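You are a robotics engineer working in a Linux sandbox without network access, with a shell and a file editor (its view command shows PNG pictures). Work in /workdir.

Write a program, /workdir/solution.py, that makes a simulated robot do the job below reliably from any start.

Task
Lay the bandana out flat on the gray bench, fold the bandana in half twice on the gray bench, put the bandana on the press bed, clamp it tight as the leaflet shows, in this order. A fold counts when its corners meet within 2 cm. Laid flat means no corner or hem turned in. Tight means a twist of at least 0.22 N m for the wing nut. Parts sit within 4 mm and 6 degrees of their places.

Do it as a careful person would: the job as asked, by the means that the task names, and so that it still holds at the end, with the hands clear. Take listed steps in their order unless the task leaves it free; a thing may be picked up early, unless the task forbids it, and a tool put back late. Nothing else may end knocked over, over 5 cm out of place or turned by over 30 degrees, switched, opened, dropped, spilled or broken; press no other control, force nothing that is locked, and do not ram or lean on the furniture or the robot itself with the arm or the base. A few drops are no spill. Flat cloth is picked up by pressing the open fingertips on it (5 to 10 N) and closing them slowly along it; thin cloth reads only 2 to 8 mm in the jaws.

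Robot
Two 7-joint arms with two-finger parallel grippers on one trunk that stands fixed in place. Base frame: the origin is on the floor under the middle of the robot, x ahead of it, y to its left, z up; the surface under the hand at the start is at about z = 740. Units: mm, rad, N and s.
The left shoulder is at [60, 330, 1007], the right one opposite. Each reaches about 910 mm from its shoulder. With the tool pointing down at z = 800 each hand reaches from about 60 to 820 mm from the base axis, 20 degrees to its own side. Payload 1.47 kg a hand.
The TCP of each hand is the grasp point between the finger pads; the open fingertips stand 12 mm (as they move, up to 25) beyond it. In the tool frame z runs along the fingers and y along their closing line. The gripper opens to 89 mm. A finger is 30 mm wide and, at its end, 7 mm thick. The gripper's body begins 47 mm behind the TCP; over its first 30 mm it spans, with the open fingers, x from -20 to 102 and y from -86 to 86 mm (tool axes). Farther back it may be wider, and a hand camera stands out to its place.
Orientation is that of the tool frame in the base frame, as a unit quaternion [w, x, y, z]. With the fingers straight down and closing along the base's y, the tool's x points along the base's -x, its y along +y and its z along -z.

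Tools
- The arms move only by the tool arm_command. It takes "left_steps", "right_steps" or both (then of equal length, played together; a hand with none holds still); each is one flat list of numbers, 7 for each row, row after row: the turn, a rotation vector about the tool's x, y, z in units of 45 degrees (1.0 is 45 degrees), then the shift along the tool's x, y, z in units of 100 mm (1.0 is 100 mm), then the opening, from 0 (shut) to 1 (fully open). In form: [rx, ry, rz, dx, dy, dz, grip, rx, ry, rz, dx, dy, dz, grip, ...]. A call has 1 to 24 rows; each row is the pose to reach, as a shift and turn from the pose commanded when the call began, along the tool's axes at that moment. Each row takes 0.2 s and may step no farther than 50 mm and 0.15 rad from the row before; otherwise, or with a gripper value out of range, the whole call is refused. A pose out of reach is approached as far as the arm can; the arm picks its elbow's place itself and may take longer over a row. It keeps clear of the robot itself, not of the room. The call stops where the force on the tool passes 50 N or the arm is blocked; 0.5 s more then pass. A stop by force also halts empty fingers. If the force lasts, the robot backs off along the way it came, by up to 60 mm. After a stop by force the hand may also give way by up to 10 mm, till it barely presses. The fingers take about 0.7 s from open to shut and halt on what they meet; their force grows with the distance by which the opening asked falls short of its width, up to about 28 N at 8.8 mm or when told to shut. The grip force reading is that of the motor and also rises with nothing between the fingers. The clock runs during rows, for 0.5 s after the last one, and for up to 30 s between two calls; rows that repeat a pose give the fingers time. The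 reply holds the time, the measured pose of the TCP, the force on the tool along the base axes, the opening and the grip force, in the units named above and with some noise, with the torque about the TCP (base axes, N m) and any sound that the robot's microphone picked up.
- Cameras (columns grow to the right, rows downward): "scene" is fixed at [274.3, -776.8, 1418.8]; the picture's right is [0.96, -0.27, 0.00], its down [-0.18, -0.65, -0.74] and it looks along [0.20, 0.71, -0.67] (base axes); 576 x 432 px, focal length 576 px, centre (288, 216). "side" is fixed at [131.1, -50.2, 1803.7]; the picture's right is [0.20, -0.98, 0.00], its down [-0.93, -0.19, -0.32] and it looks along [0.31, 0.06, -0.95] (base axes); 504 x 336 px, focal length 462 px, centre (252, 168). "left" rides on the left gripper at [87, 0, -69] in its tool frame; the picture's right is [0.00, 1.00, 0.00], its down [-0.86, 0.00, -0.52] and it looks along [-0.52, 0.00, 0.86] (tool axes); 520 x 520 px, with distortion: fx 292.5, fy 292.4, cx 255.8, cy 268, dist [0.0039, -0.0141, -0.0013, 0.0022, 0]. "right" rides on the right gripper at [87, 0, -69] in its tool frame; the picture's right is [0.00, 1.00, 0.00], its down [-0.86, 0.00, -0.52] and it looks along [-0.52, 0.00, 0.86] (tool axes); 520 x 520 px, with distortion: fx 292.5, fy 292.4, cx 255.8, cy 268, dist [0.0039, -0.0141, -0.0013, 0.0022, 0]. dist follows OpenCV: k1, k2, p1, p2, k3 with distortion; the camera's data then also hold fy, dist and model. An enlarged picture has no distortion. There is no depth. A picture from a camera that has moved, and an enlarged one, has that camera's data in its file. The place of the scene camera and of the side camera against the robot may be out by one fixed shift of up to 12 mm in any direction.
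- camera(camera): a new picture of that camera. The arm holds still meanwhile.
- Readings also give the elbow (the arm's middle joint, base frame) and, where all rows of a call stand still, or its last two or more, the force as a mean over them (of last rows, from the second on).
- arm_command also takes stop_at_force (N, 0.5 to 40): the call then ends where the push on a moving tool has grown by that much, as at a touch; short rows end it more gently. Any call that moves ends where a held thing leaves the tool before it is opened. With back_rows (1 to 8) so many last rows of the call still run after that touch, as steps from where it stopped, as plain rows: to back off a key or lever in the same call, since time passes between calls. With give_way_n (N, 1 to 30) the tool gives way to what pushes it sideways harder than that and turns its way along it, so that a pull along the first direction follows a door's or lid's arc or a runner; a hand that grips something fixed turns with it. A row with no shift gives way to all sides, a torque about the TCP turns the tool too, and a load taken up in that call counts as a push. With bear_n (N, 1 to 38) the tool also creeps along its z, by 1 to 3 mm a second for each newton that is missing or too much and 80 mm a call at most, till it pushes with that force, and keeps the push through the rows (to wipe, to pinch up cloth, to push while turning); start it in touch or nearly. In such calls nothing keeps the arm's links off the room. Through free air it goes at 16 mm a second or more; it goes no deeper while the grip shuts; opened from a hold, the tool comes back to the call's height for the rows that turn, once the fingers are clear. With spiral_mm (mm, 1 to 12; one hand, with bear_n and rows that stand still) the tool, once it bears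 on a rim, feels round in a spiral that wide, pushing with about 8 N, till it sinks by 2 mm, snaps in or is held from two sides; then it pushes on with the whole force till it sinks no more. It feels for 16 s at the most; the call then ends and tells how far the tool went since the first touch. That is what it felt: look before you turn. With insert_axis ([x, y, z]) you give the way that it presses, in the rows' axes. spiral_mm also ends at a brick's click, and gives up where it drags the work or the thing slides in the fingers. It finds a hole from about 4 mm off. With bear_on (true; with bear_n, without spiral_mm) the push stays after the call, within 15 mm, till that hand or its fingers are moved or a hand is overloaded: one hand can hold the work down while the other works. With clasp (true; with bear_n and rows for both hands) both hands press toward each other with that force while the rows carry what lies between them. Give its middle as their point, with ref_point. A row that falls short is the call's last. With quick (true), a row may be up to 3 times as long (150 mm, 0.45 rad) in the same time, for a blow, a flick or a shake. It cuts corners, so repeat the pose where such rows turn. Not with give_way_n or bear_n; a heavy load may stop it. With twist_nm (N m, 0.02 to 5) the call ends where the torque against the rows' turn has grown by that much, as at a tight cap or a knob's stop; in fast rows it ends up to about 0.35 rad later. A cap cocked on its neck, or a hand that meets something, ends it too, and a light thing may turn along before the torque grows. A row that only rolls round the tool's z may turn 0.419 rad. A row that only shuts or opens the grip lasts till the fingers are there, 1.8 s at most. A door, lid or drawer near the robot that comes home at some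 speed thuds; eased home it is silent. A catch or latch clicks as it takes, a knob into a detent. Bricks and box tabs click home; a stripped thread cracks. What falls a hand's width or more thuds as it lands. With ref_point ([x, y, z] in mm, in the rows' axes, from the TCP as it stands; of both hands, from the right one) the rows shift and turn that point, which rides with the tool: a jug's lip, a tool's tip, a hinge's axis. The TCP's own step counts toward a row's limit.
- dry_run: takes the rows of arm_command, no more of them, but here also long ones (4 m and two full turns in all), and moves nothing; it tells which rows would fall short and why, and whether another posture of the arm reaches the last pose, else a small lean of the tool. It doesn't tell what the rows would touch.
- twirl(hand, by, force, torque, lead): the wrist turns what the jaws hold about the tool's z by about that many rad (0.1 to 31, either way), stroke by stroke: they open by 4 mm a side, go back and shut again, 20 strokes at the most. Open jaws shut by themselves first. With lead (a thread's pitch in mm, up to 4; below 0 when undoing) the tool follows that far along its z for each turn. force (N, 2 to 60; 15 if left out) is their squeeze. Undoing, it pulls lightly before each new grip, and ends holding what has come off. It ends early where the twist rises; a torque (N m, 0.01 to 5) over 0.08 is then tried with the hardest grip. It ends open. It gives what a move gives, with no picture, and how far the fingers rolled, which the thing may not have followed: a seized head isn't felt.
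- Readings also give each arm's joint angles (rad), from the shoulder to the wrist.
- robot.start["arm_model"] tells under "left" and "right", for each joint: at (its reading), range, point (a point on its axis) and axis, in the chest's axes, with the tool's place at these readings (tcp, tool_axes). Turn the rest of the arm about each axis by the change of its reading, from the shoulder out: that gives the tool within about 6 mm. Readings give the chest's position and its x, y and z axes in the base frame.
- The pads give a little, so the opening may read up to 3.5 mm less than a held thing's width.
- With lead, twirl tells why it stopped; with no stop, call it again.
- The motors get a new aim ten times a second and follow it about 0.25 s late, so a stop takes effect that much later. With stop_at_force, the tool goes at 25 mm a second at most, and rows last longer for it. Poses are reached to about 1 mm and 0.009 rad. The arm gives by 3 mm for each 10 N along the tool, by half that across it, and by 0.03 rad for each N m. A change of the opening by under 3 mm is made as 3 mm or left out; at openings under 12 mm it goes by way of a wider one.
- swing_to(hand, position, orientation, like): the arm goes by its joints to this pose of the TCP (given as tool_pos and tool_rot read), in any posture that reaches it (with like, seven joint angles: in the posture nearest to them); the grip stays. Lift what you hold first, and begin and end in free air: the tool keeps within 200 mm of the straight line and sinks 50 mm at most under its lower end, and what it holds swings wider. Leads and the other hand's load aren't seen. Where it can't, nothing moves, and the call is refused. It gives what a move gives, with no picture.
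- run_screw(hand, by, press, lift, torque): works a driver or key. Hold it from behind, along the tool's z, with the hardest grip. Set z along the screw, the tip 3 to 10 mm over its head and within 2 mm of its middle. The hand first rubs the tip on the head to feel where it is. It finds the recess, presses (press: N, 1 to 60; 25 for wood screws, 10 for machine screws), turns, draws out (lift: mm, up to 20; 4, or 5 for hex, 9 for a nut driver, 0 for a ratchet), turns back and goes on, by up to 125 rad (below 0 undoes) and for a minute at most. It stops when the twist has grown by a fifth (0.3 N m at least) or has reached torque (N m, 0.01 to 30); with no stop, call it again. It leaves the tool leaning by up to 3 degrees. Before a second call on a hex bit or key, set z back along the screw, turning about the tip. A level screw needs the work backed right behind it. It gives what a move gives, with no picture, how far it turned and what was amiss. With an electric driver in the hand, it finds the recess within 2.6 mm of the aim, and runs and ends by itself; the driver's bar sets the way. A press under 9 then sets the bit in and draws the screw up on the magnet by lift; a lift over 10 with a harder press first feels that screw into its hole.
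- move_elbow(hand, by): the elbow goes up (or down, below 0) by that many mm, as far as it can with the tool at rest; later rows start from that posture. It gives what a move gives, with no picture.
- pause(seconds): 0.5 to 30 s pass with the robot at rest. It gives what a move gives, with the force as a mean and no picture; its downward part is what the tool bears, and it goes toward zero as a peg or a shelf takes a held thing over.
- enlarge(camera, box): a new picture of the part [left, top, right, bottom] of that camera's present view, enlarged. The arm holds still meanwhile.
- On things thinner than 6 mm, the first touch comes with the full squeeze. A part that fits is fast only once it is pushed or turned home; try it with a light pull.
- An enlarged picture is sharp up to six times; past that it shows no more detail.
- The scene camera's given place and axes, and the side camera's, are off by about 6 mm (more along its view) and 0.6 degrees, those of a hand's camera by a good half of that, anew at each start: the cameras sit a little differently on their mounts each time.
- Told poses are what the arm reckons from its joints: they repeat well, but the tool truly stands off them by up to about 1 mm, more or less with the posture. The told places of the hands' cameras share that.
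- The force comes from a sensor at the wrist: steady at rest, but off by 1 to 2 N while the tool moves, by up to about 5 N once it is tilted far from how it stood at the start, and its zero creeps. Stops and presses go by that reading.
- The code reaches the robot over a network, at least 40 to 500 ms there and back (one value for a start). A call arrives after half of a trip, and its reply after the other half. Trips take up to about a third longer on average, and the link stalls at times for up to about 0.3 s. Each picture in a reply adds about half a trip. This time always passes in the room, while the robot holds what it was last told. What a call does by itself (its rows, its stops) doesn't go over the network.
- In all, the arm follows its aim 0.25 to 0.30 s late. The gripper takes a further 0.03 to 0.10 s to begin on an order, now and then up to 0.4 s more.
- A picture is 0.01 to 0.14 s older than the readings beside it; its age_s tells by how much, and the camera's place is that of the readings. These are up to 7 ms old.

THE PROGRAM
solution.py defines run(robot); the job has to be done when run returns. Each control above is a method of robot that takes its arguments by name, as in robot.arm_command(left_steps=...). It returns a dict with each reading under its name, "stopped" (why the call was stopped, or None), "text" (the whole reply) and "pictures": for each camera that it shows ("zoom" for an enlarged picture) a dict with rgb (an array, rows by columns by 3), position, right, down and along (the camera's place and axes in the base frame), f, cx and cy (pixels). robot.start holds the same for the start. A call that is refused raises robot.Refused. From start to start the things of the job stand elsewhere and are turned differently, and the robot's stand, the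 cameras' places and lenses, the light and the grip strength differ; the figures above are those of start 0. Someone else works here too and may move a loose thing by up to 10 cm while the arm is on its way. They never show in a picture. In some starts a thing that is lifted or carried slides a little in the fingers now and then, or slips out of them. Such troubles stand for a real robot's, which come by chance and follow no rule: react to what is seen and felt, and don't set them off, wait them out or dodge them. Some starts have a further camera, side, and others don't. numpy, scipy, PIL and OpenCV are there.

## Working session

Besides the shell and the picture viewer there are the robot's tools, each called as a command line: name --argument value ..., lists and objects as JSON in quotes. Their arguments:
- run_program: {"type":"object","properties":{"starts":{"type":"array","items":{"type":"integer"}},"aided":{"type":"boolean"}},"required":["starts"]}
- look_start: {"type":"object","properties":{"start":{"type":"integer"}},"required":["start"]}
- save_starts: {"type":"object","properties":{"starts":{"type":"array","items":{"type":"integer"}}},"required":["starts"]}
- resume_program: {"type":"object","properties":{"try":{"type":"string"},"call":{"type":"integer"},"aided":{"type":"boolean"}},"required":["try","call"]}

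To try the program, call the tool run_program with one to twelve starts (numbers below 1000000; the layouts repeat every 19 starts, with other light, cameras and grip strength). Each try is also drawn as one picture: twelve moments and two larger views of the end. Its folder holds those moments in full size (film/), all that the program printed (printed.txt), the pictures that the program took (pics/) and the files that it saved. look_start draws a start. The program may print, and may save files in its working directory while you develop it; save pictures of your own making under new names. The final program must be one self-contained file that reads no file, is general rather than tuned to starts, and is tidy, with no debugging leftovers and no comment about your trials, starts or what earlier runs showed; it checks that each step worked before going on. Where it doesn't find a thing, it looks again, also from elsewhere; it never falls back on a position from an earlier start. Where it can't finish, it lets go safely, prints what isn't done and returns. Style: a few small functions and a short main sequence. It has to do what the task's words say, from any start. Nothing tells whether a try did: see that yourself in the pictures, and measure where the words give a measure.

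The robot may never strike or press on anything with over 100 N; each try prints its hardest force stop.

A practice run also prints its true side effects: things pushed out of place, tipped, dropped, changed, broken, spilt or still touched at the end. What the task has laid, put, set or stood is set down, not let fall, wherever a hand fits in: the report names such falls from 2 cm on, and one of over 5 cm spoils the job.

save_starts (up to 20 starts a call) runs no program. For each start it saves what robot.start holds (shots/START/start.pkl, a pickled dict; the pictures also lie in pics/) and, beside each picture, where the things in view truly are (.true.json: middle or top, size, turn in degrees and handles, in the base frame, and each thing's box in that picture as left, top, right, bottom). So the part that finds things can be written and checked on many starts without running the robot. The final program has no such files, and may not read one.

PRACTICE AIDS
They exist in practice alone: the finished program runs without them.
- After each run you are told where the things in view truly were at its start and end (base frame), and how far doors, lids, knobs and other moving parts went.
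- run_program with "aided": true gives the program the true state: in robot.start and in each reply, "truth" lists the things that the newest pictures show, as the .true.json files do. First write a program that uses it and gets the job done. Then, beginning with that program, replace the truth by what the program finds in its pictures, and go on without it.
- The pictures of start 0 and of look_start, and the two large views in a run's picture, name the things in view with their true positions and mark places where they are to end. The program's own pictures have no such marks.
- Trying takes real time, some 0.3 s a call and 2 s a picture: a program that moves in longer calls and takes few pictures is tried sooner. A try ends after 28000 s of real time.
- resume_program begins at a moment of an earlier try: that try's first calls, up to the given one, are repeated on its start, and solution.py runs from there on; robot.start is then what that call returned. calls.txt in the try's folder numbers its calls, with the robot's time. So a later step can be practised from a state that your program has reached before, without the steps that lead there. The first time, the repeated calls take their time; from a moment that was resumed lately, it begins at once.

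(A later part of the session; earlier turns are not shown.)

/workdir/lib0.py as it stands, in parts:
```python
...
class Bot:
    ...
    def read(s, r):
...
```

run_program --starts '[76,77,78,79,80,81,83,84,88,89,90,94]' --aided true

```text
start 76: the program ran to its end; ended at 388 s after 143 calls; force stops 0; side effects: bandana is still touched; picture: runs/041_start76/film.png
truly, at the start (base frame, mm): bandana middle [508.0, 29.0, 767.0], its own corners [[420.0, 99.0, 741.0], [506.0, 31.0, 741.0], [565.0, -64.0, 741.0], [513.0, 75.0, 779.0]], 17% lying open; gray bench top [618.0, -10.0, 740.0], turned -90.0 degrees; press bed top [433.0, -335.0, 756.0], turned -90.0 degrees; diamond resist plate middle [438.0, 283.0, 770.0], turned -85.0 degrees; pressure puck middle [319.0, 211.0, 757.0], turned -85.0 degrees; clamp bar middle [425.0, 417.0, 762.0], turned -85.0 degrees; stop collar middle [347.0, 345.0, 757.0], turned -85.0 degrees; steel washer middle [528.0, 230.0, 757.0], turned -85.0 degrees; stop collar middle [516.0, 360.0, 757.0], turned -85.0 degrees; steel washer middle [587.0, 236.0, 757.0], turned -85.0 degrees; wing nut middle [244.0, 289.0, 748.0], turned 0.0 degrees; wing nut middle [663.0, 260.0, 748.0], turned 60.0 degrees; press parts board middle [434.0, 317.0, 750.0], turned -85.0 degrees; shibori press middle [433.0, -335.0, 782.0], turned -90.0 degrees
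truly, at the end (base frame, mm): bandana middle [405.0, 13.0, 747.0], its own corners [[281.0, 120.0, 742.0], [512.0, 163.0, 741.0], [571.0, -131.0, 753.0], [285.0, -157.0, 752.0]], 74% lying open; gray bench top [618.0, -10.0, 740.0], turned -90.0 degrees; press bed top [433.0, -335.0, 756.0], turned -90.0 degrees; diamond resist plate middle [438.0, 283.0, 770.0], turned -85.0 degrees; pressure puck middle [319.0, 211.0, 757.0], turned -85.0 degrees; clamp bar middle [425.0, 417.0, 762.0], turned -85.0 degrees; stop collar middle [347.0, 345.0, 757.0], turned -85.0 degrees; steel washer middle [528.0, 230.0, 757.0], turned -85.0 degrees; stop collar middle [516.0, 360.0, 757.0], turned -85.0 degrees; steel washer middle [587.0, 236.0, 757.0], turned -85.0 degrees; wing nut middle [244.0, 289.0, 748.0], turned 0.0 degrees; wing nut middle [663.0, 260.0, 748.0], turned 60.0 degrees; shibori press middle [433.0, -335.0, 782.0], turned -90.0 degrees; press parts board middle [434.0, 317.0, 750.0], turned -85.0 degrees
exception, see log

start 77: the program ran to its end; ended at 383 s after 147 calls; force stops 0; side effects: bandana is still touched; picture: runs/041_start77/film.png
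truly, at the start (base frame, mm): bandana middle [399.0, 95.0, 760.0], its own corners [[308.0, 144.0, 742.0], [394.0, 98.0, 741.0], [501.0, 36.0, 741.0], [353.0, 109.0, 770.0]], 18% lying open; gray bench top [618.0, 90.0, 740.0], turned -90.0 degrees; press bed top [433.0, -235.0, 756.0], turned -90.0 degrees; diamond resist plate middle [433.0, 380.0, 770.0], turned -90.0 degrees; pressure puck middle [308.0, 320.0, 757.0], turned -90.0 degrees; clamp bar middle [433.0, 515.0, 762.0], turned -90.0 degrees; stop collar middle [348.0, 450.0, 757.0], turned -90.0 degrees; steel washer middle [518.0, 320.0, 757.0], turned -90.0 degrees; stop collar middle [518.0, 450.0, 757.0], turned -90.0 degrees; steel washer middle [578.0, 320.0, 757.0], turned -90.0 degrees; wing nut middle [255.0, 394.0, 756.0], turned 98.0 degrees; wing nut middle [672.0, 339.0, 748.0], turned 33.0 degrees; press parts board middle [433.0, 415.0, 750.0], turned -90.0 degrees; shibori press middle [433.0, -235.0, 782.0], turned -90.0 degrees; press leaflet middle [747.0, 52.0, 873.0], turned -89.0 degrees
truly, at the end (base frame, mm): bandana middle [433.0, 6.0, 766.0], its own corners [[573.0, 54.0, 747.0], [298.0, 65.0, 743.0], [292.0, 62.0, 741.0], [570.0, 55.0, 741.0]], 36% lying open; gray bench top [618.0, 90.0, 740.0], turned -90.0 degrees; press bed top [433.0, -235.0, 756.0], turned -90.0 degrees; diamond resist plate middle [433.0, 380.0, 770.0], turned -90.0 degrees; pressure puck middle [308.0, 320.0, 757.0], turned -90.0 degrees; clamp bar middle [433.0, 515.0, 762.0], turned -90.0 degrees; stop collar middle [348.0, 450.0, 757.0], turned -90.0 degrees; steel washer middle [518.0, 320.0, 757.0], turned -90.0 degrees; stop collar middle [518.0, 450.0, 757.0], turned -90.0 degrees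; steel washer middle [578.0, 320.0, 757.0], turned -90.0 degrees; wing nut middle [255.0, 394.0, 756.0], turned 98.0 degrees; wing nut middle [672.0, 339.0, 748.0], turned 33.0 degrees; shibori press middle [433.0, -235.0, 782.0], turned -90.0 degrees; press leaflet middle [747.0, 52.0, 873.0], turned -89.0 degrees; press parts board middle [433.0, 415.0, 750.0], turned -90.0 degrees
exception, see log

start 78: the program ran to its end; ended at 413 s after 152 calls; force stops 0; side effects: bandana is still touched; picture: runs/041_start78/film.png
truly, at the start (base frame, mm): bandana middle [485.0, 126.0, 765.0], its own corners [[379.0, 160.0, 747.0], [464.0, 137.0, 741.0], [597.0, 83.0, 741.0], [445.0, 159.0, 781.0]], 17% lying open; gray bench top [668.0, 140.0, 740.0], turned -90.0 degrees; press bed top [483.0, -185.0, 756.0], turned -90.0 degrees; diamond resist plate middle [481.0, 426.0, 770.0], turned -92.0 degrees; pressure puck middle [353.0, 371.0, 757.0], turned -92.0 degrees; clamp bar middle [486.0, 560.0, 762.0], turned -92.0 degrees; stop collar middle [399.0, 499.0, 757.0], turned -92.0 degrees; steel washer middle [563.0, 362.0, 757.0], turned -92.0 degrees; stop collar middle [568.0, 492.0, 757.0], turned -92.0 degrees; steel washer middle [623.0, 360.0, 757.0], turned -92.0 degrees; wing nut middle [291.0, 386.0, 748.0], turned 6.0 degrees; wing nut middle [678.0, 574.0, 748.0], turned 21.0 degrees; shibori press middle [483.0, -185.0, 782.0], turned -90.0 degrees; press parts board middle [482.0, 461.0, 750.0], turned -92.0 degrees; press leaflet middle [794.0, 74.0, 873.0], turned -82.0 degrees
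truly, at the end (base frame, mm): bandana middle [529.0, 123.0, 1012.0], its own corners [[532.0, -36.0, 883.0], [544.0, -36.0, 1022.0], [539.0, 292.0, 1021.0], [530.0, 269.0, 895.0]], 11% lying open; gray bench top [668.0, 140.0, 740.0], turned -90.0 degrees; press bed top [483.0, -185.0, 756.0], turned -90.0 degrees; diamond resist plate middle [481.0, 426.0, 770.0], turned -92.0 degrees; pressure puck middle [353.0, 371.0, 757.0], turned -92.0 degrees; clamp bar middle [486.0, 560.0, 762.0], turned -92.0 degrees; stop collar middle [399.0, 499.0, 757.0], turned -92.0 degrees; steel washer middle [563.0, 362.0, 757.0], turned -92.0 degrees; stop collar middle [568.0, 492.0, 757.0], turned -92.0 degrees; steel washer middle [623.0, 360.0, 757.0], turned -92.0 degrees; wing nut middle [291.0, 386.0, 748.0], turned 6.0 degrees; wing nut middle [678.0, 574.0, 748.0], turned 21.0 degrees; press leaflet middle [794.0, 74.0, 873.0], turned -82.0 degrees; shibori press middle [483.0, -185.0, 782.0], turned -90.0 degrees; press parts board middle [482.0, 461.0, 750.0], turned -92.0 degrees
exception, see log

start 79: the program ran to its end; ended at 401 s after 157 calls; force stops 0; side effects: bandana is still touched; picture: runs/041_start79/film.png
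truly, at the start (base frame, mm): bandana middle [487.0, 83.0, 767.0], its own corners [[382.0, 121.0, 741.0], [480.0, 81.0, 741.0], [556.0, 15.0, 741.0], [483.0, 125.0, 792.0]], 16% lying open; gray bench top [668.0, 40.0, 740.0], turned -90.0 degrees; press bed top [483.0, -285.0, 756.0], turned -90.0 degrees; diamond resist plate middle [483.0, 330.0, 770.0], turned -90.0 degrees; pressure puck middle [358.0, 270.0, 757.0], turned -90.0 degrees; clamp bar middle [514.0, 496.0, 757.0], turned 103.0 degrees; stop collar middle [398.0, 400.0, 757.0], turned -90.0 degrees; steel washer middle [568.0, 270.0, 757.0], turned -90.0 degrees; stop collar middle [568.0, 400.0, 757.0], turned -90.0 degrees; steel washer middle [628.0, 270.0, 757.0], turned -90.0 degrees; wing nut middle [308.0, 307.0, 756.0], turned 86.0 degrees; wing nut middle [764.0, 292.0, 748.0], turned 41.0 degrees; press parts board middle [483.0, 365.0, 750.0], turned -90.0 degrees; shibori press middle [483.0, -285.0, 782.0], turned -90.0 degrees; press leaflet middle [792.0, -1.0, 873.0], turned -82.0 degrees
truly, at the end (base frame, mm): bandana middle [405.0, 24.0, 980.0], its own corners [[413.0, 188.0, 1092.0], [411.0, -135.0, 1088.0], [412.0, -143.0, 820.0], [407.0, 191.0, 821.0]], 8% lying open; gray bench top [668.0, 40.0, 740.0], turned -90.0 degrees; press bed top [483.0, -285.0, 756.0], turned -90.0 degrees; diamond resist plate middle [483.0, 330.0, 770.0], turned -90.0 degrees; pressure puck middle [358.0, 270.0, 757.0], turned -90.0 degrees; clamp bar middle [514.0, 496.0, 757.0], turned 103.0 degrees; stop collar middle [398.0, 400.0, 757.0], turned -90.0 degrees; steel washer middle [568.0, 270.0, 757.0], turned -90.0 degrees; stop collar middle [568.0, 400.0, 757.0], turned -90.0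 degrees; steel washer middle [628.0, 270.0, 757.0], turned -90.0 degrees; wing nut middle [308.0, 307.0, 756.0], turned 86.0 degrees; wing nut middle [764.0, 292.0, 748.0], turned 41.0 degrees; shibori press middle [483.0, -285.0, 782.0], turned -90.0 degrees; press parts board middle [483.0, 365.0, 750.0], turned -90.0 degrees
exception, see log

start 80: the program ran to its end; ended at 359 s after 146 calls; force stops 0; side effects: none; picture: runs/041_start80/film.png
truly, at the start (base frame, mm): bandana middle [431.0, 85.0, 762.0], its own corners [[334.0, 126.0, 747.0], [402.0, 83.0, 741.0], [537.0, 71.0, 741.0], [411.0, 100.0, 799.0]], 18% lying open; gray bench top [618.0, 90.0, 740.0], turned -90.0 degrees; press bed top [433.0, -235.0, 756.0], turned -90.0 degrees; diamond resist plate middle [416.0, 398.0, 770.0], turned -88.0 degrees; pressure puck middle [293.0, 335.0, 757.0], turned -88.0 degrees; clamp bar middle [359.0, 525.0, 762.0], turned 91.0 degrees; stop collar middle [329.0, 466.0, 757.0], turned -88.0 degrees; steel washer middle [503.0, 341.0, 757.0], turned -88.0 degrees; stop collar middle [499.0, 471.0, 757.0], turned -88.0 degrees; steel washer middle [563.0, 342.0, 757.0], turned -88.0 degrees; wing nut middle [266.0, 464.0, 758.0], turned -88.0 degrees; wing nut middle [647.0, 273.0, 748.0], turned 115.0 degrees; press parts board middle [415.0, 433.0, 750.0], turned -88.0 degrees; shibori press middle [433.0, -235.0, 782.0], turned -90.0 degrees
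truly, at the end (base frame, mm): bandana middle [419.0, -238.0, 761.0], its own corners [[376.0, -140.0, 759.0], [369.0, -137.0, 758.0], [362.0, -139.0, 758.0], [355.0, -164.0, 760.0]], 26% lying open; gray bench top [618.0, 90.0, 740.0], turned -90.0 degrees; press bed top [433.0, -235.0, 756.0], turned -90.0 degrees; diamond resist plate middle [416.0, 398.0, 770.0], turned -88.0 degrees; pressure puck middle [293.0, 335.0, 757.0], turned -88.0 degrees; clamp bar middle [359.0, 525.0, 762.0], turned 91.0 degrees; stop collar middle [329.0, 466.0, 757.0], turned -88.0 degrees; steel washer middle [503.0, 341.0, 757.0], turned -88.0 degrees; stop collar middle [499.0, 471.0, 757.0], turned -88.0 degrees; steel washer middle [563.0, 342.0, 757.0], turned -88.0 degrees; wing nut middle [266.0, 464.0, 758.0], turned -88.0 degrees; wing nut middle [647.0, 273.0, 748.0], turned 115.0 degrees; press parts board middle [415.0, 433.0, 750.0], turned -88.0 degrees; shibori press middle [433.0, -235.0, 782.0], turned -90.0 degrees

start 81: the program ran to its end; ended at 425 s after 136 calls; force stops 0; side effects: bandana is still touched; picture: runs/041_start81/film.png
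truly, at the start (base frame, mm): bandana middle [513.0, 151.0, 763.0], its own corners [[399.0, 208.0, 751.0], [509.0, 167.0, 741.0], [604.0, 75.0, 741.0], [489.0, 162.0, 788.0]], 19% lying open; gray bench top [618.0, 140.0, 740.0], turned -90.0 degrees; press bed top [433.0, -185.0, 756.0], turned -90.0 degrees; diamond resist plate middle [439.0, 441.0, 770.0], turned -88.0 degrees; pressure puck middle [316.0, 377.0, 757.0], turned -88.0 degrees; clamp bar middle [434.0, 576.0, 762.0], turned -88.0 degrees; stop collar middle [351.0, 508.0, 757.0], turned -88.0 degrees; steel washer middle [526.0, 384.0, 757.0], turned -88.0 degrees; stop collar middle [521.0, 514.0, 757.0], turned -88.0 degrees; steel washer middle [586.0, 386.0, 757.0], turned -88.0 degrees; wing nut middle [245.0, 367.0, 748.0], turned 103.0 degrees; wing nut middle [635.0, 418.0, 750.0], turned -99.0 degrees; shibori press middle [433.0, -185.0, 782.0], turned -90.0 degrees; press parts board middle [437.0, 476.0, 750.0], turned -88.0 degrees; press leaflet middle [768.0, 194.0, 873.0], turned -86.0 degrees
truly, at the end (base frame, mm): bandana middle [425.0, 129.0, 742.0], its own corners [[301.0, -41.0, 740.0], [300.0, 283.0, 740.0], [585.0, 297.0, 742.0], [585.0, -34.0, 741.0]], 86% lying open; gray bench top [618.0, 140.0, 740.0], turned -90.0 degrees; press bed top [433.0, -185.0, 756.0], turned -90.0 degrees; diamond resist plate middle [439.0, 441.0, 770.0], turned -88.0 degrees; pressure puck middle [316.0, 377.0, 757.0], turned -88.0 degrees; clamp bar middle [434.0, 576.0, 762.0], turned -88.0 degrees; stop collar middle [351.0, 508.0, 757.0], turned -88.0 degrees; steel washer middle [526.0, 384.0, 757.0], turned -88.0 degrees; stop collar middle [521.0, 514.0, 757.0], turned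 -88.0 degrees; steel washer middle [586.0, 386.0, 757.0], turned -88.0 degrees; wing nut middle [245.0, 367.0, 748.0], turned 103.0 degrees; wing nut middle [635.0, 418.0, 750.0], turned -99.0 degrees; shibori press middle [433.0, -185.0, 782.0], turned -90.0 degrees; press parts board middle [437.0, 476.0, 750.0], turned -88.0 degrees
exception, see log

start 83: the program ran to its end; ended at 340 s after 132 calls; force stops 0; side effects: none; picture: runs/041_start83/film.png
truly, at the start (base frame, mm): bandana middle [476.0, 138.0, 766.0], its own corners [[366.0, 164.0, 741.0], [460.0, 122.0, 740.0], [554.0, 82.0, 741.0], [463.0, 181.0, 790.0]], 16% lying open; gray bench top [668.0, 90.0, 740.0], turned -90.0 degrees; press bed top [483.0, -235.0, 756.0], turned -90.0 degrees; diamond resist plate middle [501.0, 410.0, 770.0], turned -87.0 degrees; pressure puck middle [380.0, 344.0, 757.0], turned -87.0 degrees; clamp bar middle [494.0, 545.0, 762.0], turned -87.0 degrees; stop collar middle [412.0, 476.0, 757.0], turned -87.0 degrees; steel washer middle [589.0, 355.0, 757.0], turned -87.0 degrees; stop collar middle [582.0, 485.0, 757.0], turned -87.0 degrees; steel washer middle [649.0, 358.0, 757.0], turned -87.0 degrees; wing nut middle [350.0, 472.0, 758.0], turned -87.0 degrees; wing nut middle [747.0, 480.0, 748.0], turned -149.0 degrees; press parts board middle [499.0, 445.0, 750.0], turned -87.0 degrees; press leaflet middle [790.0, 42.0, 873.0], turned -95.0 degrees; shibori press middle [483.0, -235.0, 782.0], turned -90.0 degrees
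truly, at the end (base frame, mm): bandana middle [497.0, -231.0, 760.0], its own corners [[469.0, -122.0, 759.0], [483.0, -123.0, 758.0], [475.0, -126.0, 760.0], [469.0, -124.0, 760.0]], 26% lying open; gray bench top [668.0, 90.0, 740.0], turned -90.0 degrees; press bed top [483.0, -235.0, 756.0], turned -90.0 degrees; diamond resist plate middle [501.0, 410.0, 770.0], turned -87.0 degrees; pressure puck middle [380.0, 344.0, 757.0], turned -87.0 degrees; clamp bar middle [494.0, 545.0, 762.0], turned -87.0 degrees; stop collar middle [412.0, 476.0, 757.0], turned -87.0 degrees; steel washer middle [589.0, 355.0, 757.0], turned -87.0 degrees; stop collar middle [582.0, 485.0, 757.0], turned -87.0 degrees; steel washer middle [649.0, 358.0, 757.0], turned -87.0 degrees; wing nut middle [350.0, 472.0, 758.0], turned -87.0 degrees; wing nut middle [747.0, 480.0, 748.0], turned -149.0 degrees; press parts board middle [499.0, 445.0, 750.0], turned -87.0 degrees; shibori press middle [483.0, -235.0, 782.0], turned -90.0 degrees

start 84: the program ran to its end; ended at 361 s after 132 calls; force stops 0; side effects: bandana is still touched; picture: runs/041_start84/film.png
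truly, at the start (base frame, mm): bandana middle [566.0, 159.0, 764.0], its own corners [[467.0, 214.0, 743.0], [559.0, 161.0, 741.0], [671.0, 100.0, 741.0], [546.0, 163.0, 796.0]], 18% lying open; gray bench top [718.0, 190.0, 740.0], turned -90.0 degrees; press bed top [533.0, -135.0, 756.0], turned -90.0 degrees; diamond resist plate middle [528.0, 490.0, 770.0], turned -91.0 degrees; pressure puck middle [354.0, 392.0, 754.0], turned 96.0 degrees; clamp bar middle [531.0, 625.0, 762.0], turned -91.0 degrees; stop collar middle [445.0, 561.0, 757.0], turned -91.0 degrees; steel washer middle [612.0, 428.0, 757.0], turned -91.0 degrees; stop collar middle [615.0, 558.0, 757.0], turned -91.0 degrees; steel washer middle [672.0, 427.0, 757.0], turned -91.0 degrees; wing nut middle [348.0, 533.0, 756.0], turned -107.0 degrees; wing nut middle [763.0, 524.0, 748.0], turned -79.0 degrees; shibori press middle [533.0, -135.0, 782.0], turned -90.0 degrees; press parts board middle [529.0, 525.0, 750.0], turned -91.0 degrees; press leaflet middle [891.0, 82.0, 873.0], turned -106.0 degrees
truly, at the end (base frame, mm): bandana middle [510.0, 188.0, 743.0], its own corners [[351.0, 352.0, 750.0], [611.0, 331.0, 741.0], [637.0, 26.0, 741.0], [366.0, 43.0, 757.0]], 85% lying open; gray bench top [718.0, 190.0, 740.0], turned -90.0 degrees; press bed top [533.0, -135.0, 756.0], turned -90.0 degrees; diamond resist plate middle [528.0, 490.0, 770.0], turned -91.0 degrees; pressure puck middle [354.0, 392.0, 754.0], turned 96.0 degrees; clamp bar middle [531.0, 625.0, 762.0], turned -91.0 degrees; stop collar middle [445.0, 561.0, 757.0], turned -91.0 degrees; steel washer middle [612.0, 428.0, 757.0], turned -91.0 degrees; stop collar middle [615.0, 558.0, 757.0], turned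 -91.0 degrees; steel washer middle [672.0, 427.0, 757.0], turned -91.0 degrees; wing nut middle [349.0, 535.0, 756.0], turned -107.0 degrees; wing nut middle [763.0, 524.0, 748.0], turned -79.0 degrees; shibori press middle [533.0, -135.0, 782.0], turned -90.0 degrees; press parts board middle [529.0, 525.0, 750.0], turned -91.0 degrees; press leaflet middle [891.0, 82.0, 873.0], turned -106.0 degrees
exception, see log

start 88: the program ran to its end; ended at 410 s after 146 calls; force stops 0; side effects: bandana is still touched; picture: runs/041_start88/film.png
truly, at the start (base frame, mm): bandana middle [568.0, 127.0, 766.0], its own corners [[481.0, 193.0, 751.0], [558.0, 133.0, 741.0], [645.0, 76.0, 741.0], [562.0, 153.0, 799.0]], 14% lying open; gray bench top [718.0, 140.0, 740.0], turned -90.0 degrees; press bed top [533.0, -185.0, 756.0], turned -90.0 degrees; diamond resist plate middle [560.0, 468.0, 770.0], turned 89.0 degrees; pressure puck middle [537.0, 344.0, 755.0], turned -99.0 degrees; clamp bar middle [530.0, 580.0, 762.0], turned -96.0 degrees; stop collar middle [438.0, 525.0, 757.0], turned -96.0 degrees; steel washer middle [593.0, 377.0, 757.0], turned -96.0 degrees; stop collar middle [607.0, 506.0, 757.0], turned -96.0 degrees; steel washer middle [652.0, 370.0, 757.0], turned -96.0 degrees; wing nut middle [356.0, 488.0, 756.0], turned 75.0 degrees; wing nut middle [828.0, 383.0, 748.0], turned 114.0 degrees; press parts board middle [519.0, 480.0, 750.0], turned -96.0 degrees; shibori press middle [533.0, -185.0, 782.0], turned -90.0 degrees
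truly, at the end (base frame, mm): bandana middle [514.0, 88.0, 743.0], its own corners [[347.0, 167.0, 744.0], [679.0, 165.0, 742.0], [683.0, 160.0, 741.0], [351.0, 163.0, 741.0]], 48% lying open; gray bench top [718.0, 140.0, 740.0], turned -90.0 degrees; press bed top [533.0, -185.0, 756.0], turned -90.0 degrees; diamond resist plate middle [560.0, 468.0, 770.0], turned 89.0 degrees; pressure puck middle [537.0, 344.0, 755.0], turned -99.0 degrees; clamp bar middle [530.0, 580.0, 762.0], turned -96.0 degrees; stop collar middle [438.0, 525.0, 757.0], turned -96.0 degrees; steel washer middle [593.0, 377.0, 757.0], turned -96.0 degrees; stop collar middle [607.0, 506.0, 757.0], turned -96.0 degrees; steel washer middle [652.0, 370.0, 757.0], turned -96.0 degrees; wing nut middle [356.0, 488.0, 756.0], turned 75.0 degrees; wing nut middle [828.0, 383.0, 748.0], turned 114.0 degrees; press leaflet middle [865.0, 26.0, 873.0], turned -92.0 degrees; shibori press middle [533.0, -185.0, 782.0], turned -90.0 degrees
exception, see log

start 89: the program ran to its end; ended at 389 s after 151 calls; force stops 0; side effects: bandana is still touched; picture: runs/041_start89/film.png
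truly, at the start (base frame, mm): bandana middle [557.0, 69.0, 762.0], its own corners [[509.0, 167.0, 741.0], [551.0, 86.0, 741.0], [618.0, -32.0, 741.0], [529.0, 105.0, 786.0]], 18% lying open; gray bench top [718.0, 40.0, 740.0], turned -90.0 degrees; press bed top [533.0, -285.0, 756.0], turned -90.0 degrees; diamond resist plate middle [535.0, 310.0, 770.0], turned -94.0 degrees; pressure puck middle [406.0, 260.0, 757.0], turned -94.0 degrees; clamp bar middle [546.0, 445.0, 762.0], turned -94.0 degrees; stop collar middle [456.0, 387.0, 757.0], turned -94.0 degrees; steel washer middle [615.0, 244.0, 757.0], turned -94.0 degrees; stop collar middle [625.0, 374.0, 757.0], turned -94.0 degrees; steel washer middle [675.0, 239.0, 757.0], turned -94.0 degrees; wing nut middle [358.0, 461.0, 750.0], turned -94.0 degrees; wing nut middle [828.0, 396.0, 748.0], turned 145.0 degrees; shibori press middle [533.0, -285.0, 782.0], turned -90.0 degrees
truly, at the end (base frame, mm): bandana middle [484.0, -11.0, 745.0], its own corners [[590.0, -177.0, 741.0], [612.0, 135.0, 750.0], [479.0, 165.0, 745.0], [493.0, -163.0, 746.0]], 56% lying open; gray bench top [718.0, 40.0, 740.0], turned -90.0 degrees; press bed top [534.0, -290.0, 756.0], turned -91.0 degrees; diamond resist plate middle [542.0, 320.0, 770.0], turned -92.0 degrees; pressure puck middle [416.0, 264.0, 757.0], turned -92.0 degrees; clamp bar middle [547.0, 454.0, 762.0], turned -92.0 degrees; stop collar middle [460.0, 392.0, 757.0], turned -92.0 degrees; steel washer middle [625.0, 257.0, 757.0], turned -92.0 degrees; stop collar middle [629.0, 386.0, 757.0], turned -92.0 degrees; steel washer middle [685.0, 255.0, 757.0], turned -92.0 degrees; wing nut middle [358.0, 461.0, 749.0], turned -93.0 degrees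; wing nut middle [828.0, 396.0, 748.0], turned 145.0 degrees; shibori press middle [534.0, -290.0, 782.0], turned -91.0 degrees; press parts board middle [543.0, 355.0, 750.0], turned -92.0 degrees; press leaflet middle [843.0, -87.0, 873.0], turned -81.0 degrees
exception, see log

start 90: the program ran to its end; ended at 372 s after 133 calls; force stops 0; side effects: bandana is still touched; picture: runs/041_start90/film.png
truly, at the start (base frame, mm): bandana middle [439.0, -18.0, 763.0], its own corners [[331.0, 9.0, 741.0], [413.0, 1.0, 741.0], [553.0, -63.0, 741.0], [412.0, 11.0, 781.0]], 18% lying open; gray bench top [668.0, -10.0, 740.0], turned -90.0 degrees; press bed top [483.0, -335.0, 756.0], turned -90.0 degrees; diamond resist plate middle [509.0, 311.0, 770.0], turned -89.0 degrees; pressure puck middle [319.0, 256.0, 754.0], turned -1.0 degrees; clamp bar middle [507.0, 446.0, 762.0], turned -89.0 degrees; stop collar middle [423.0, 379.0, 757.0], turned -89.0 degrees; steel washer middle [595.0, 252.0, 757.0], turned -89.0 degrees; stop collar middle [593.0, 382.0, 757.0], turned -89.0 degrees; steel washer middle [655.0, 253.0, 757.0], turned -89.0 degrees; wing nut middle [295.0, 313.0, 748.0], turned 72.0 degrees; wing nut middle [646.0, 158.0, 748.0], turned -136.0 degrees; press parts board middle [508.0, 346.0, 750.0], turned -89.0 degrees; shibori press middle [483.0, -335.0, 782.0], turned -90.0 degrees
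truly, at the end (base frame, mm): bandana middle [471.0, -80.0, 778.0], its own corners [[357.0, -11.0, 742.0], [601.0, -45.0, 741.0], [603.0, -50.0, 741.0], [360.0, -16.0, 741.0]], 26% lying open; gray bench top [668.0, -10.0, 740.0], turned -90.0 degrees; press bed top [483.0, -335.0, 756.0], turned -90.0 degrees; diamond resist plate middle [509.0, 311.0, 770.0], turned -89.0 degrees; pressure puck middle [319.0, 256.0, 754.0], turned -1.0 degrees; clamp bar middle [507.0, 446.0, 762.0], turned -89.0 degrees; stop collar middle [423.0, 379.0, 757.0], turned -89.0 degrees; steel washer middle [595.0, 252.0, 757.0], turned -89.0 degrees; stop collar middle [593.0, 382.0, 757.0], turned -89.0 degrees; steel washer middle [655.0, 253.0, 757.0], turned -89.0 degrees; wing nut middle [295.0, 313.0, 748.0], turned 72.0 degrees; wing nut middle [703.0, 156.0, 748.0], turned -60.0 degrees; shibori press middle [483.0, -335.0, 782.0], turned -90.0 degrees; press leaflet middle [830.0, 15.0, 873.0], turned -94.0 degrees; press parts board middle [508.0, 346.0, 750.0], turned -89.0 degrees
exception, see log

start 94: the program ran to its end; ended at 431 s after 147 calls; force stops 0; side effects: bandana is still touched; picture: runs/041_start94/film.png
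truly, at the start (base frame, mm): bandana middle [471.0, -21.0, 764.0], its own corners [[364.0, 28.0, 750.0], [453.0, -22.0, 741.0], [576.0, -71.0, 741.0], [425.0, -5.0, 792.0]], 18% lying open; gray bench top [618.0, 40.0, 740.0], turned -90.0 degrees; press bed top [433.0, -285.0, 756.0], turned -90.0 degrees; diamond resist plate middle [414.0, 344.0, 770.0], turned -92.0 degrees; pressure puck middle [286.0, 289.0, 757.0], turned -92.0 degrees; clamp bar middle [419.0, 479.0, 762.0], turned -92.0 degrees; stop collar middle [331.0, 417.0, 757.0], turned -92.0 degrees; steel washer middle [496.0, 281.0, 757.0], turned -92.0 degrees; stop collar middle [501.0, 411.0, 757.0], turned -92.0 degrees; steel washer middle [556.0, 278.0, 757.0], turned -92.0 degrees; wing nut middle [369.0, 243.0, 748.0], turned -28.0 degrees; wing nut middle [707.0, 481.0, 748.0], turned 56.0 degrees; press parts board middle [415.0, 379.0, 750.0], turned -92.0 degrees; shibori press middle [433.0, -285.0, 782.0], turned -90.0 degrees; press leaflet middle [750.0, -42.0, 873.0], turned -83.0 degrees
truly, at the end (base frame, mm): bandana middle [430.0, -44.0, 768.0], its own corners [[299.0, 7.0, 741.0], [313.0, 16.0, 741.0], [545.0, 22.0, 743.0], [545.0, 19.0, 741.0]], 31% lying open; gray bench top [618.0, 40.0, 740.0], turned -90.0 degrees; press bed top [433.0, -285.0, 756.0], turned -90.0 degrees; diamond resist plate middle [414.0, 344.0, 770.0], turned -92.0 degrees; pressure puck middle [286.0, 289.0, 757.0], turned -92.0 degrees; clamp bar middle [419.0, 479.0, 762.0], turned -92.0 degrees; stop collar middle [331.0, 417.0, 757.0], turned -92.0 degrees; steel washer middle [496.0, 281.0, 757.0], turned -92.0 degrees; stop collar middle [501.0, 411.0, 757.0], turned -92.0 degrees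; steel washer middle [556.0, 278.0, 757.0], turned -92.0 degrees; wing nut middle [369.0, 243.0, 748.0], turned -28.0 degrees; wing nut middle [707.0, 481.0, 748.0], turned 56.0 degrees; shibori press middle [433.0, -285.0, 782.0], turned -90.0 degrees; press leaflet middle [750.0, -42.0, 873.0], turned -83.0 degrees; press parts board middle [415.0, 379.0, 750.0], turned -92.0 degrees
exception, see log
```

```bash
cd /workdir; python3 lay.py 041 | cut -c1-600; for d in runs/041_*; do echo "== $d $(grep WHICH $d/log.txt)"; grep -h 'TROUBLE\|RESULT\|SPAN\|VAR\|FLAT True\|OFFSET' $d/log.txt | cut -c1-90 | tr '\n' '|'; echo; echo "rounds $(grep -c '^FLAT' $d/log.txt)" $(grep -B3 -m1 'FLAT True' $d/log.txt | grep -o ' [0-9]*s ' | head -1); done
```

```text
041_start76 f1 near [9 1] far [-2  5] | VAR hem 0 90 32 | h1s topbot x[ -95 -102  101   96] y[ -97 -104  100  100] max 288 z845 | hang topbot x[-10  -2  -3  15] y[-14 -14  14  14] max 38 z935 | fold2 topbot x[ 10 -23   8   5] y[ -5 -18  15   9] max 45 z764
041_start77 f1 near [-10  -5] far [-18   9] | f1 near [7 2] far [3 1] | VAR hem 0 90 32
041_start79 over topbot x[ -65 -164   64  165] y[-162  -80  163   79] max 365 z758
041_start80 f1 near [-2  3] far [-4  3] | VAR hem 20 100 24 | h1s topbot x[-89 -86  89  86] y[-101 -100  101  100] max 268 z854 | hang topbot x[-11   1  -1  12] y[-12 -17  12  17] max 38 z947 | fold2 topbot x[ 7 -6 -5  5] y[ 18 -20  -1   2] max 40 z775 | BITE 25 | VAR tow 0 | t1 topbot x[ 7 -6 -5  4] y[ 11 -20   3   6] max 34 z780 | t2 topbot x[ 8 -6 -5  3] y[  8 -20   5   7] max 32 z783 | t3 topbot x[10 -5 -5  1] y[  7 -21   5   9] max 32 z783 | t4 topbot x[ 9 -5 -5  1] y[  8 -21   5   9] max 32 z783 | bed topbot x[ 9 -5 -5  1] y[  8 -21   5   9] max 32 z783
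041_start83 f1 near [-3 -2] far [-9  7] | VAR hem 0 90 32 | h1s topbot x[-80 -80  85  75] y[-93 -90  92  91] max 248 z844 | hang topbot x[-10  -2   5   7] y[  7   2 -10   1] max 23 z949 | fold2 topbot x[-1 -4 -5  9] y[ 1 -3 -2  3] max 15 z762 | BITE 29 | VAR tow 90 | t1 topbot x[ 0 -4 -4  8] y[ 0 -3 -2  4] max 14 z876 | t2 topbot x[ 0 -4 -4  8] y[ 0 -3 -2  4] max 14 z876 | t3 topbot x[ 1 -4 -5  8] y[-1 -3 -2  5] max 14 z786 | t4 topbot x[ 2 -4 -5  7] y[-1 -3 -1  6] max 14 z776 | bed topbot x[ 2 -4 -5  7] y[-1 -3 -1  6] max 14 z776
041_start84 f1 near [4 3] far [-9  2]
041_start89 over topbot x[  85  143  -85 -144] y[ 146   75 -167  -54] max 356 z764
041_start90 f1 near [-4  5] far [-3  3] | VAR hem 20 100 24 | h1s topbot x[-104  -98  103  100] y[-105 -101  102  103] max 292 z854
041_start94 f1 near [0 3] far [3 4] | VAR hem 0 100 40 | h1s topbot x[ -97 -100   99   98] y[-90 -96  91  94] max 274 z853
== runs/041_start76 WHICH 3 {'hem': 0, 'tow': 3}
FLAT True|VAR hem 0 90 32|RESULT {'left': 2.7, 'right': 2.0} [ 0.3 -0.9  0.2]|SPAN 126.48640647298365 148.70022681133844 {'left': 2.7, 'right': 2.0}|TROUBLE the second fold is not true|
rounds 7
== runs/041_start77 WHICH 7 {'hem': 0, 'tow': 2}
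FLAT True|TROUBLE the first fold is not true|FLAT True|VAR hem 0 90 32|
rounds 8
== runs/041_start78 WHICH 6 {'hem': 0, 'tow': 2}

rounds 10
== runs/041_start79 WHICH 3 {'hem': 0, 'tow': 3}

rounds 10
== runs/041_start80 WHICH 4 {'hem': 1, 'tow': 0}
FLAT True|VAR hem 20 100 24|RESULT {'left': 3.2, 'right': 2.8} [ 0.  -0.3  0.2]|SPAN 127.0 143.0713205451874 {'left': 3.2, 'right': 2.8}|VAR tow 0|OFFSET [-12.3  -8.9] 162.53064727783203|
rounds 6
== runs/041_start81 WHICH 9 {'hem': 0, 'tow': 1}

rounds 8
== runs/041_start83 WHICH 7 {'hem': 0, 'tow': 2}
FLAT True|VAR hem 0 90 32|RESULT {'left': 3.2, 'right': 2.9} [0.5 0.1 0.6]|SPAN 131.0125262464193 146.96718221971605 {'left': 3.2, 'right': 2.9}|VAR tow 90|OFFSET [15.9 -3. ] 146.94609451293945|
rounds 5
== runs/041_start84 WHICH 16 {'hem': 1, 'tow': 0}
FLAT True|TROUBLE the first fold is not true|
rounds 8
== runs/041_start88 WHICH 12 {'hem': 2, 'tow': 0}
FLAT True|
rounds 9
== runs/041_start89 WHICH 8 {'hem': 1, 'tow': 3}

rounds 9
== runs/041_start90 WHICH 14 {'hem': 1, 'tow': 2}
FLAT True|VAR hem 20 100 24|RESULT {'left': 2.1, 'right': 3.1} [0.6 0.2 0.2]|
rounds 7
== runs/041_start94 WHICH 18 {'hem': 2, 'tow': 3}
FLAT True|VAR hem 0 100 40|
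rounds 9
```

```bash
cd /workdir && cat mont.py; python3 - <<'E'
import glob,cv2,numpy as np
def sheet(names,out,S=200):
    rows=[]
    for n in names:
        fs=sorted(glob.glob('runs/041_start%d/c*.png'%n))[:10]
        ims=[cv2.resize(cv2.imread(f),(S,S),interpolation=cv2.INTER_AREA) for f in fs]
        for im,f in zip(ims,fs): cv2.putText(im,'%d %s'%(n,f[-7:-4]),(2,14),0,0.5,(0,255,255),1)
        ims+=[np.zeros((S,S,3),np.uint8)]*(10-len(ims)); rows.append(np.hstack(ims))
    cv2.imwrite(out,np.vstack(rows))
sheet([78,79,81,89,88,94],'v/a.png'); sheet([76,77,80,83,84,90],'v/b.png')
E
```

```text
import sys,glob,cv2,numpy as np,os
# usage: mont.py out cols size files...
out,cols,size=sys.argv[1],int(sys.argv[2]),int(sys.argv[3])
ims=[]
for f in sys.argv[4:]:
    im=cv2.imread(f)
    if im is None: continue
    k=size/max(im.shape[:2]); im=cv2.resize(im,None,fx=k,fy=k,interpolation=cv2.INTER_AREA if k<1 else cv2.INTER_CUBIC)
    cv2.putText(im,os.path.basename(f)[:-4],(4,16),0,0.5,(0,255,0),1,cv2.LINE_AA); ims.append(im)
H=max(i.shape[0] for i in ims); W=max(i.shape[1] for i in ims)
rows=(len(ims)+cols-1)//cols
c=np.zeros((rows*H,cols*W,3),np.uint8)
for k,im in enumerate(ims): c[k//cols*H:k//cols*H+im.shape[0],k%cols*W:k%cols*W+im.shape[1]]=im
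cv2.imwrite(out,c)
```

View /workdir/v/a.png

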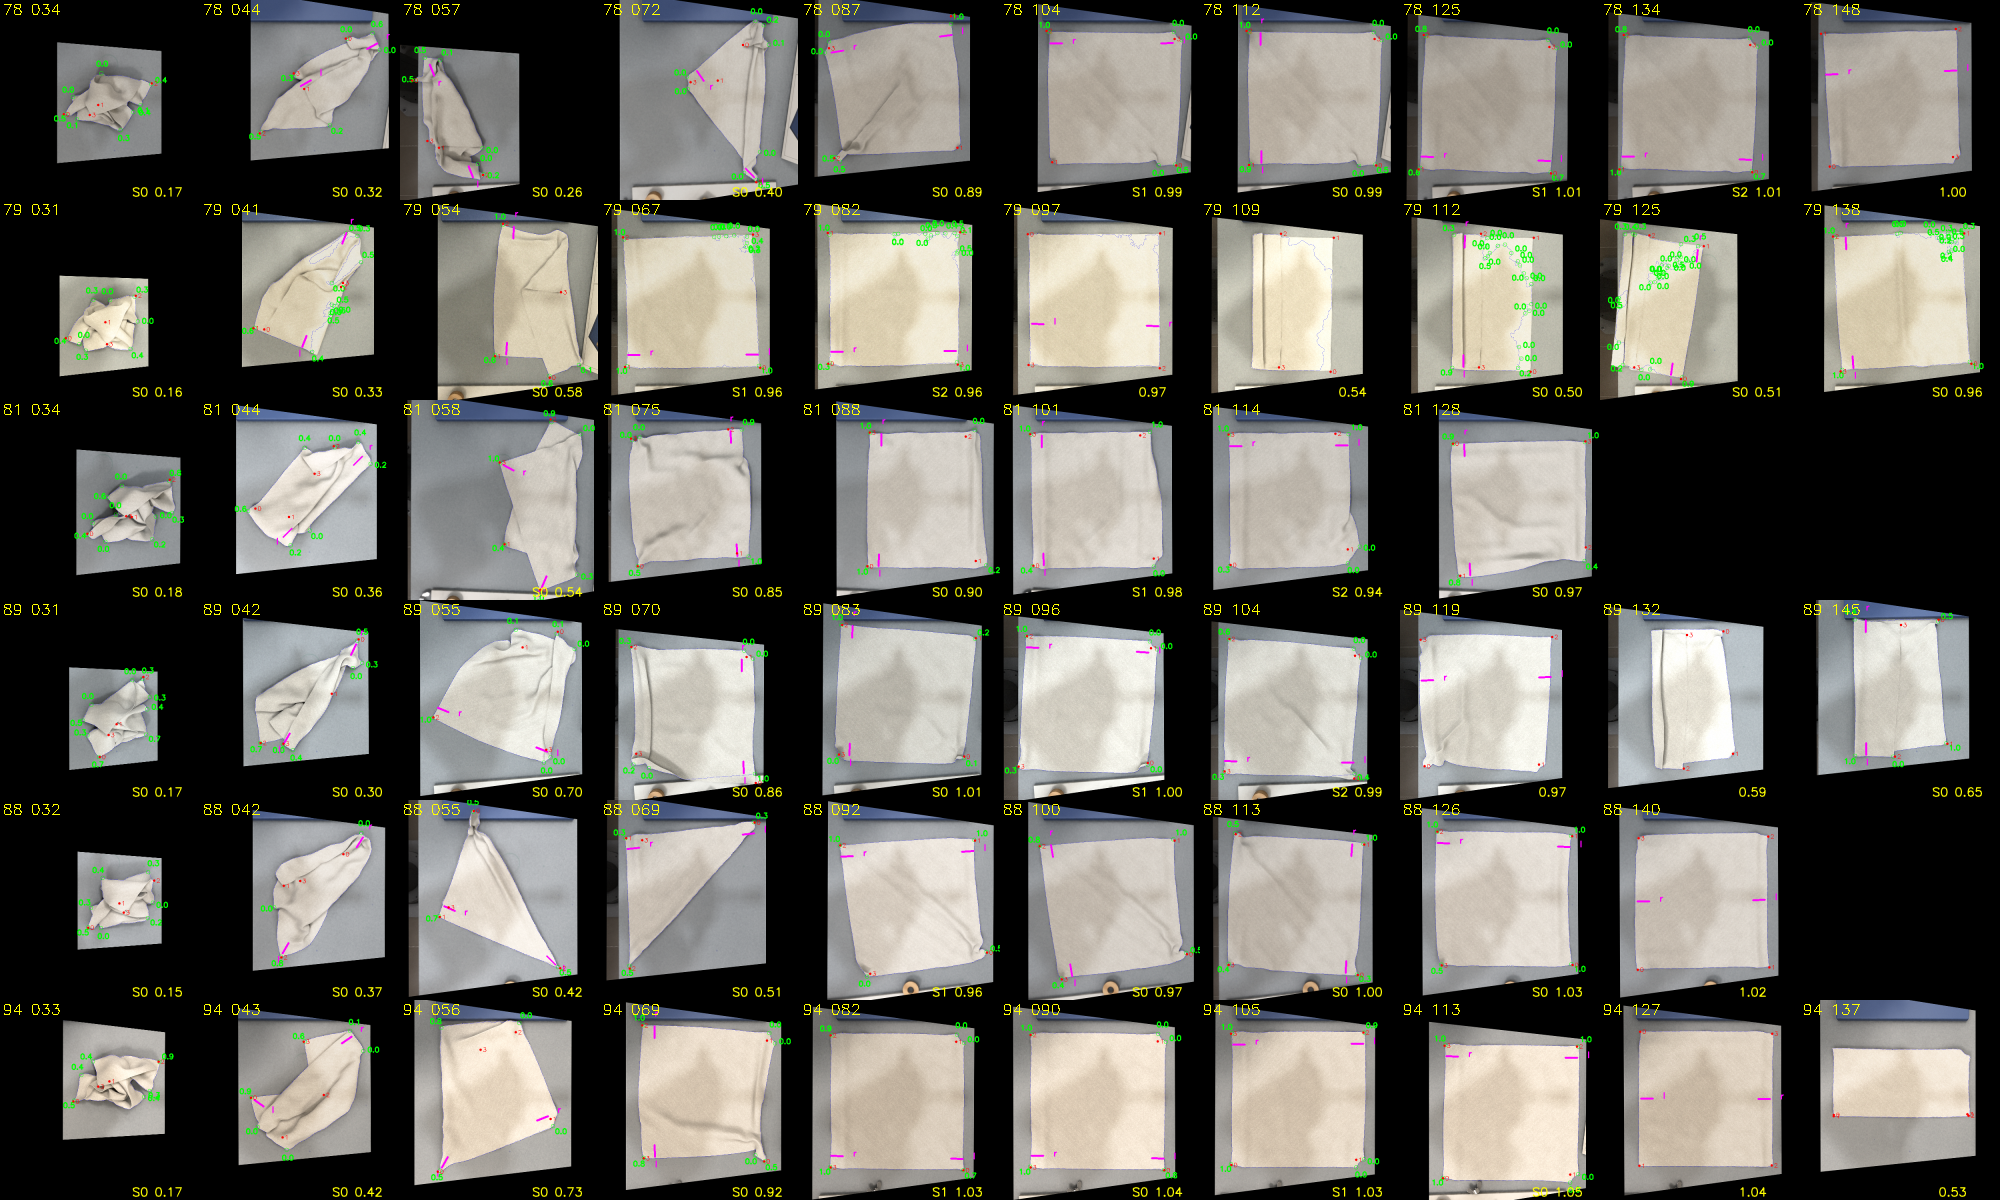

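View /workdir/v/b.png

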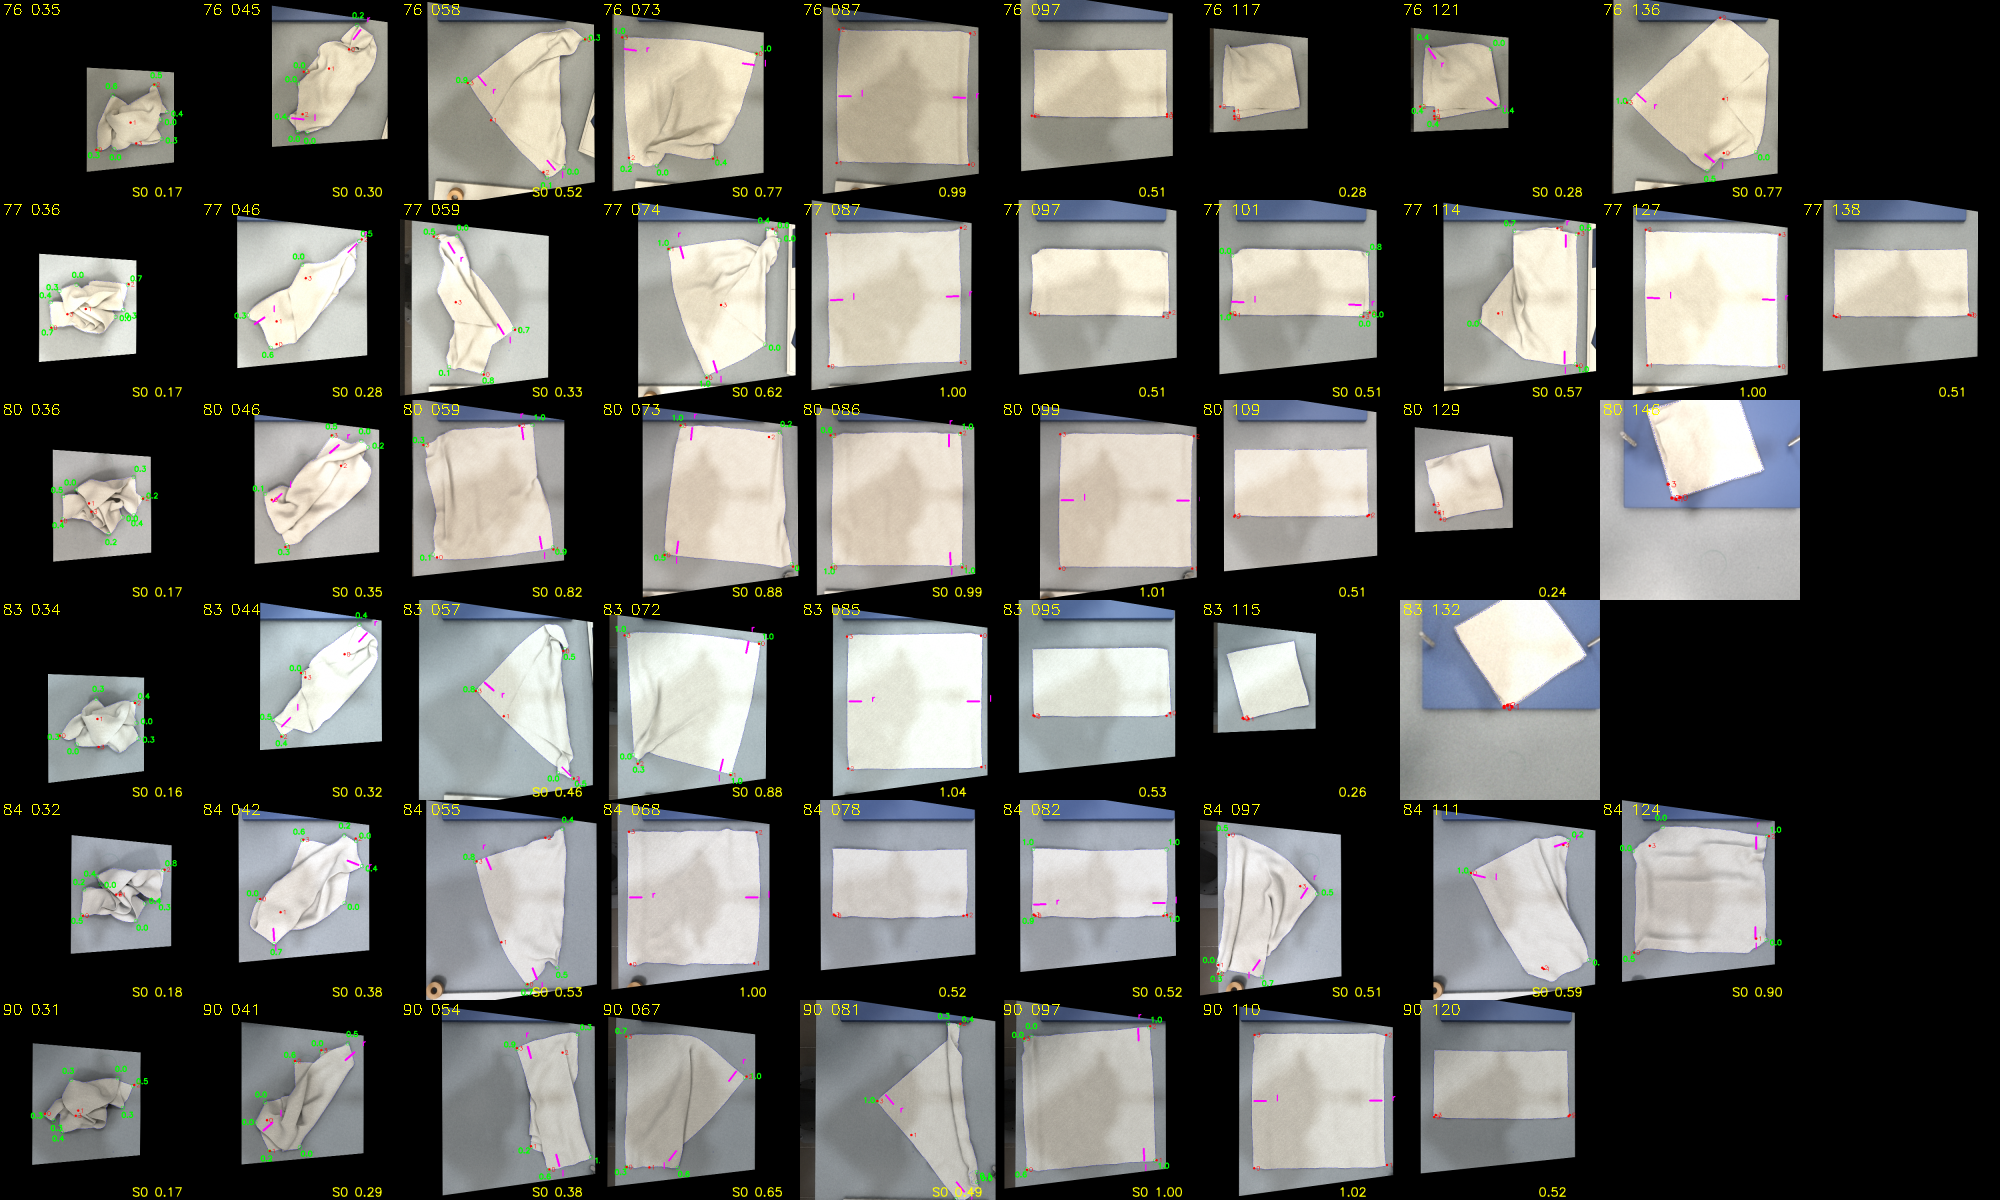

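```bash
cd /workdir && python3 - <<'E'
import glob,cv2,re,numpy as np
rows=[]
for n in (76,80,83,90,94):
    d='runs/041_start%d/'%n; ims=[]
    for m in re.finditer(r'SNAP (h0|h1|h1s|h2|hang) (\d+)',open(d+'log.txt').read()):
        im=cv2.resize(cv2.imread(d+'p%03d.png'%int(m[2])),(380,380),interpolation=cv2.INTER_AREA); cv2.putText(im,'%d %s'%(n,m[1]),(2,16),0,0.6,(0,255,255),2); ims.append(im)
    ims=(ims+[np.zeros((380,380,3),np.uint8)]*5)[:5]; rows.append(np.hstack(ims))
cv2.imwrite('v/a.png',np.vstack(rows))
E
```

```text
(no output)
```

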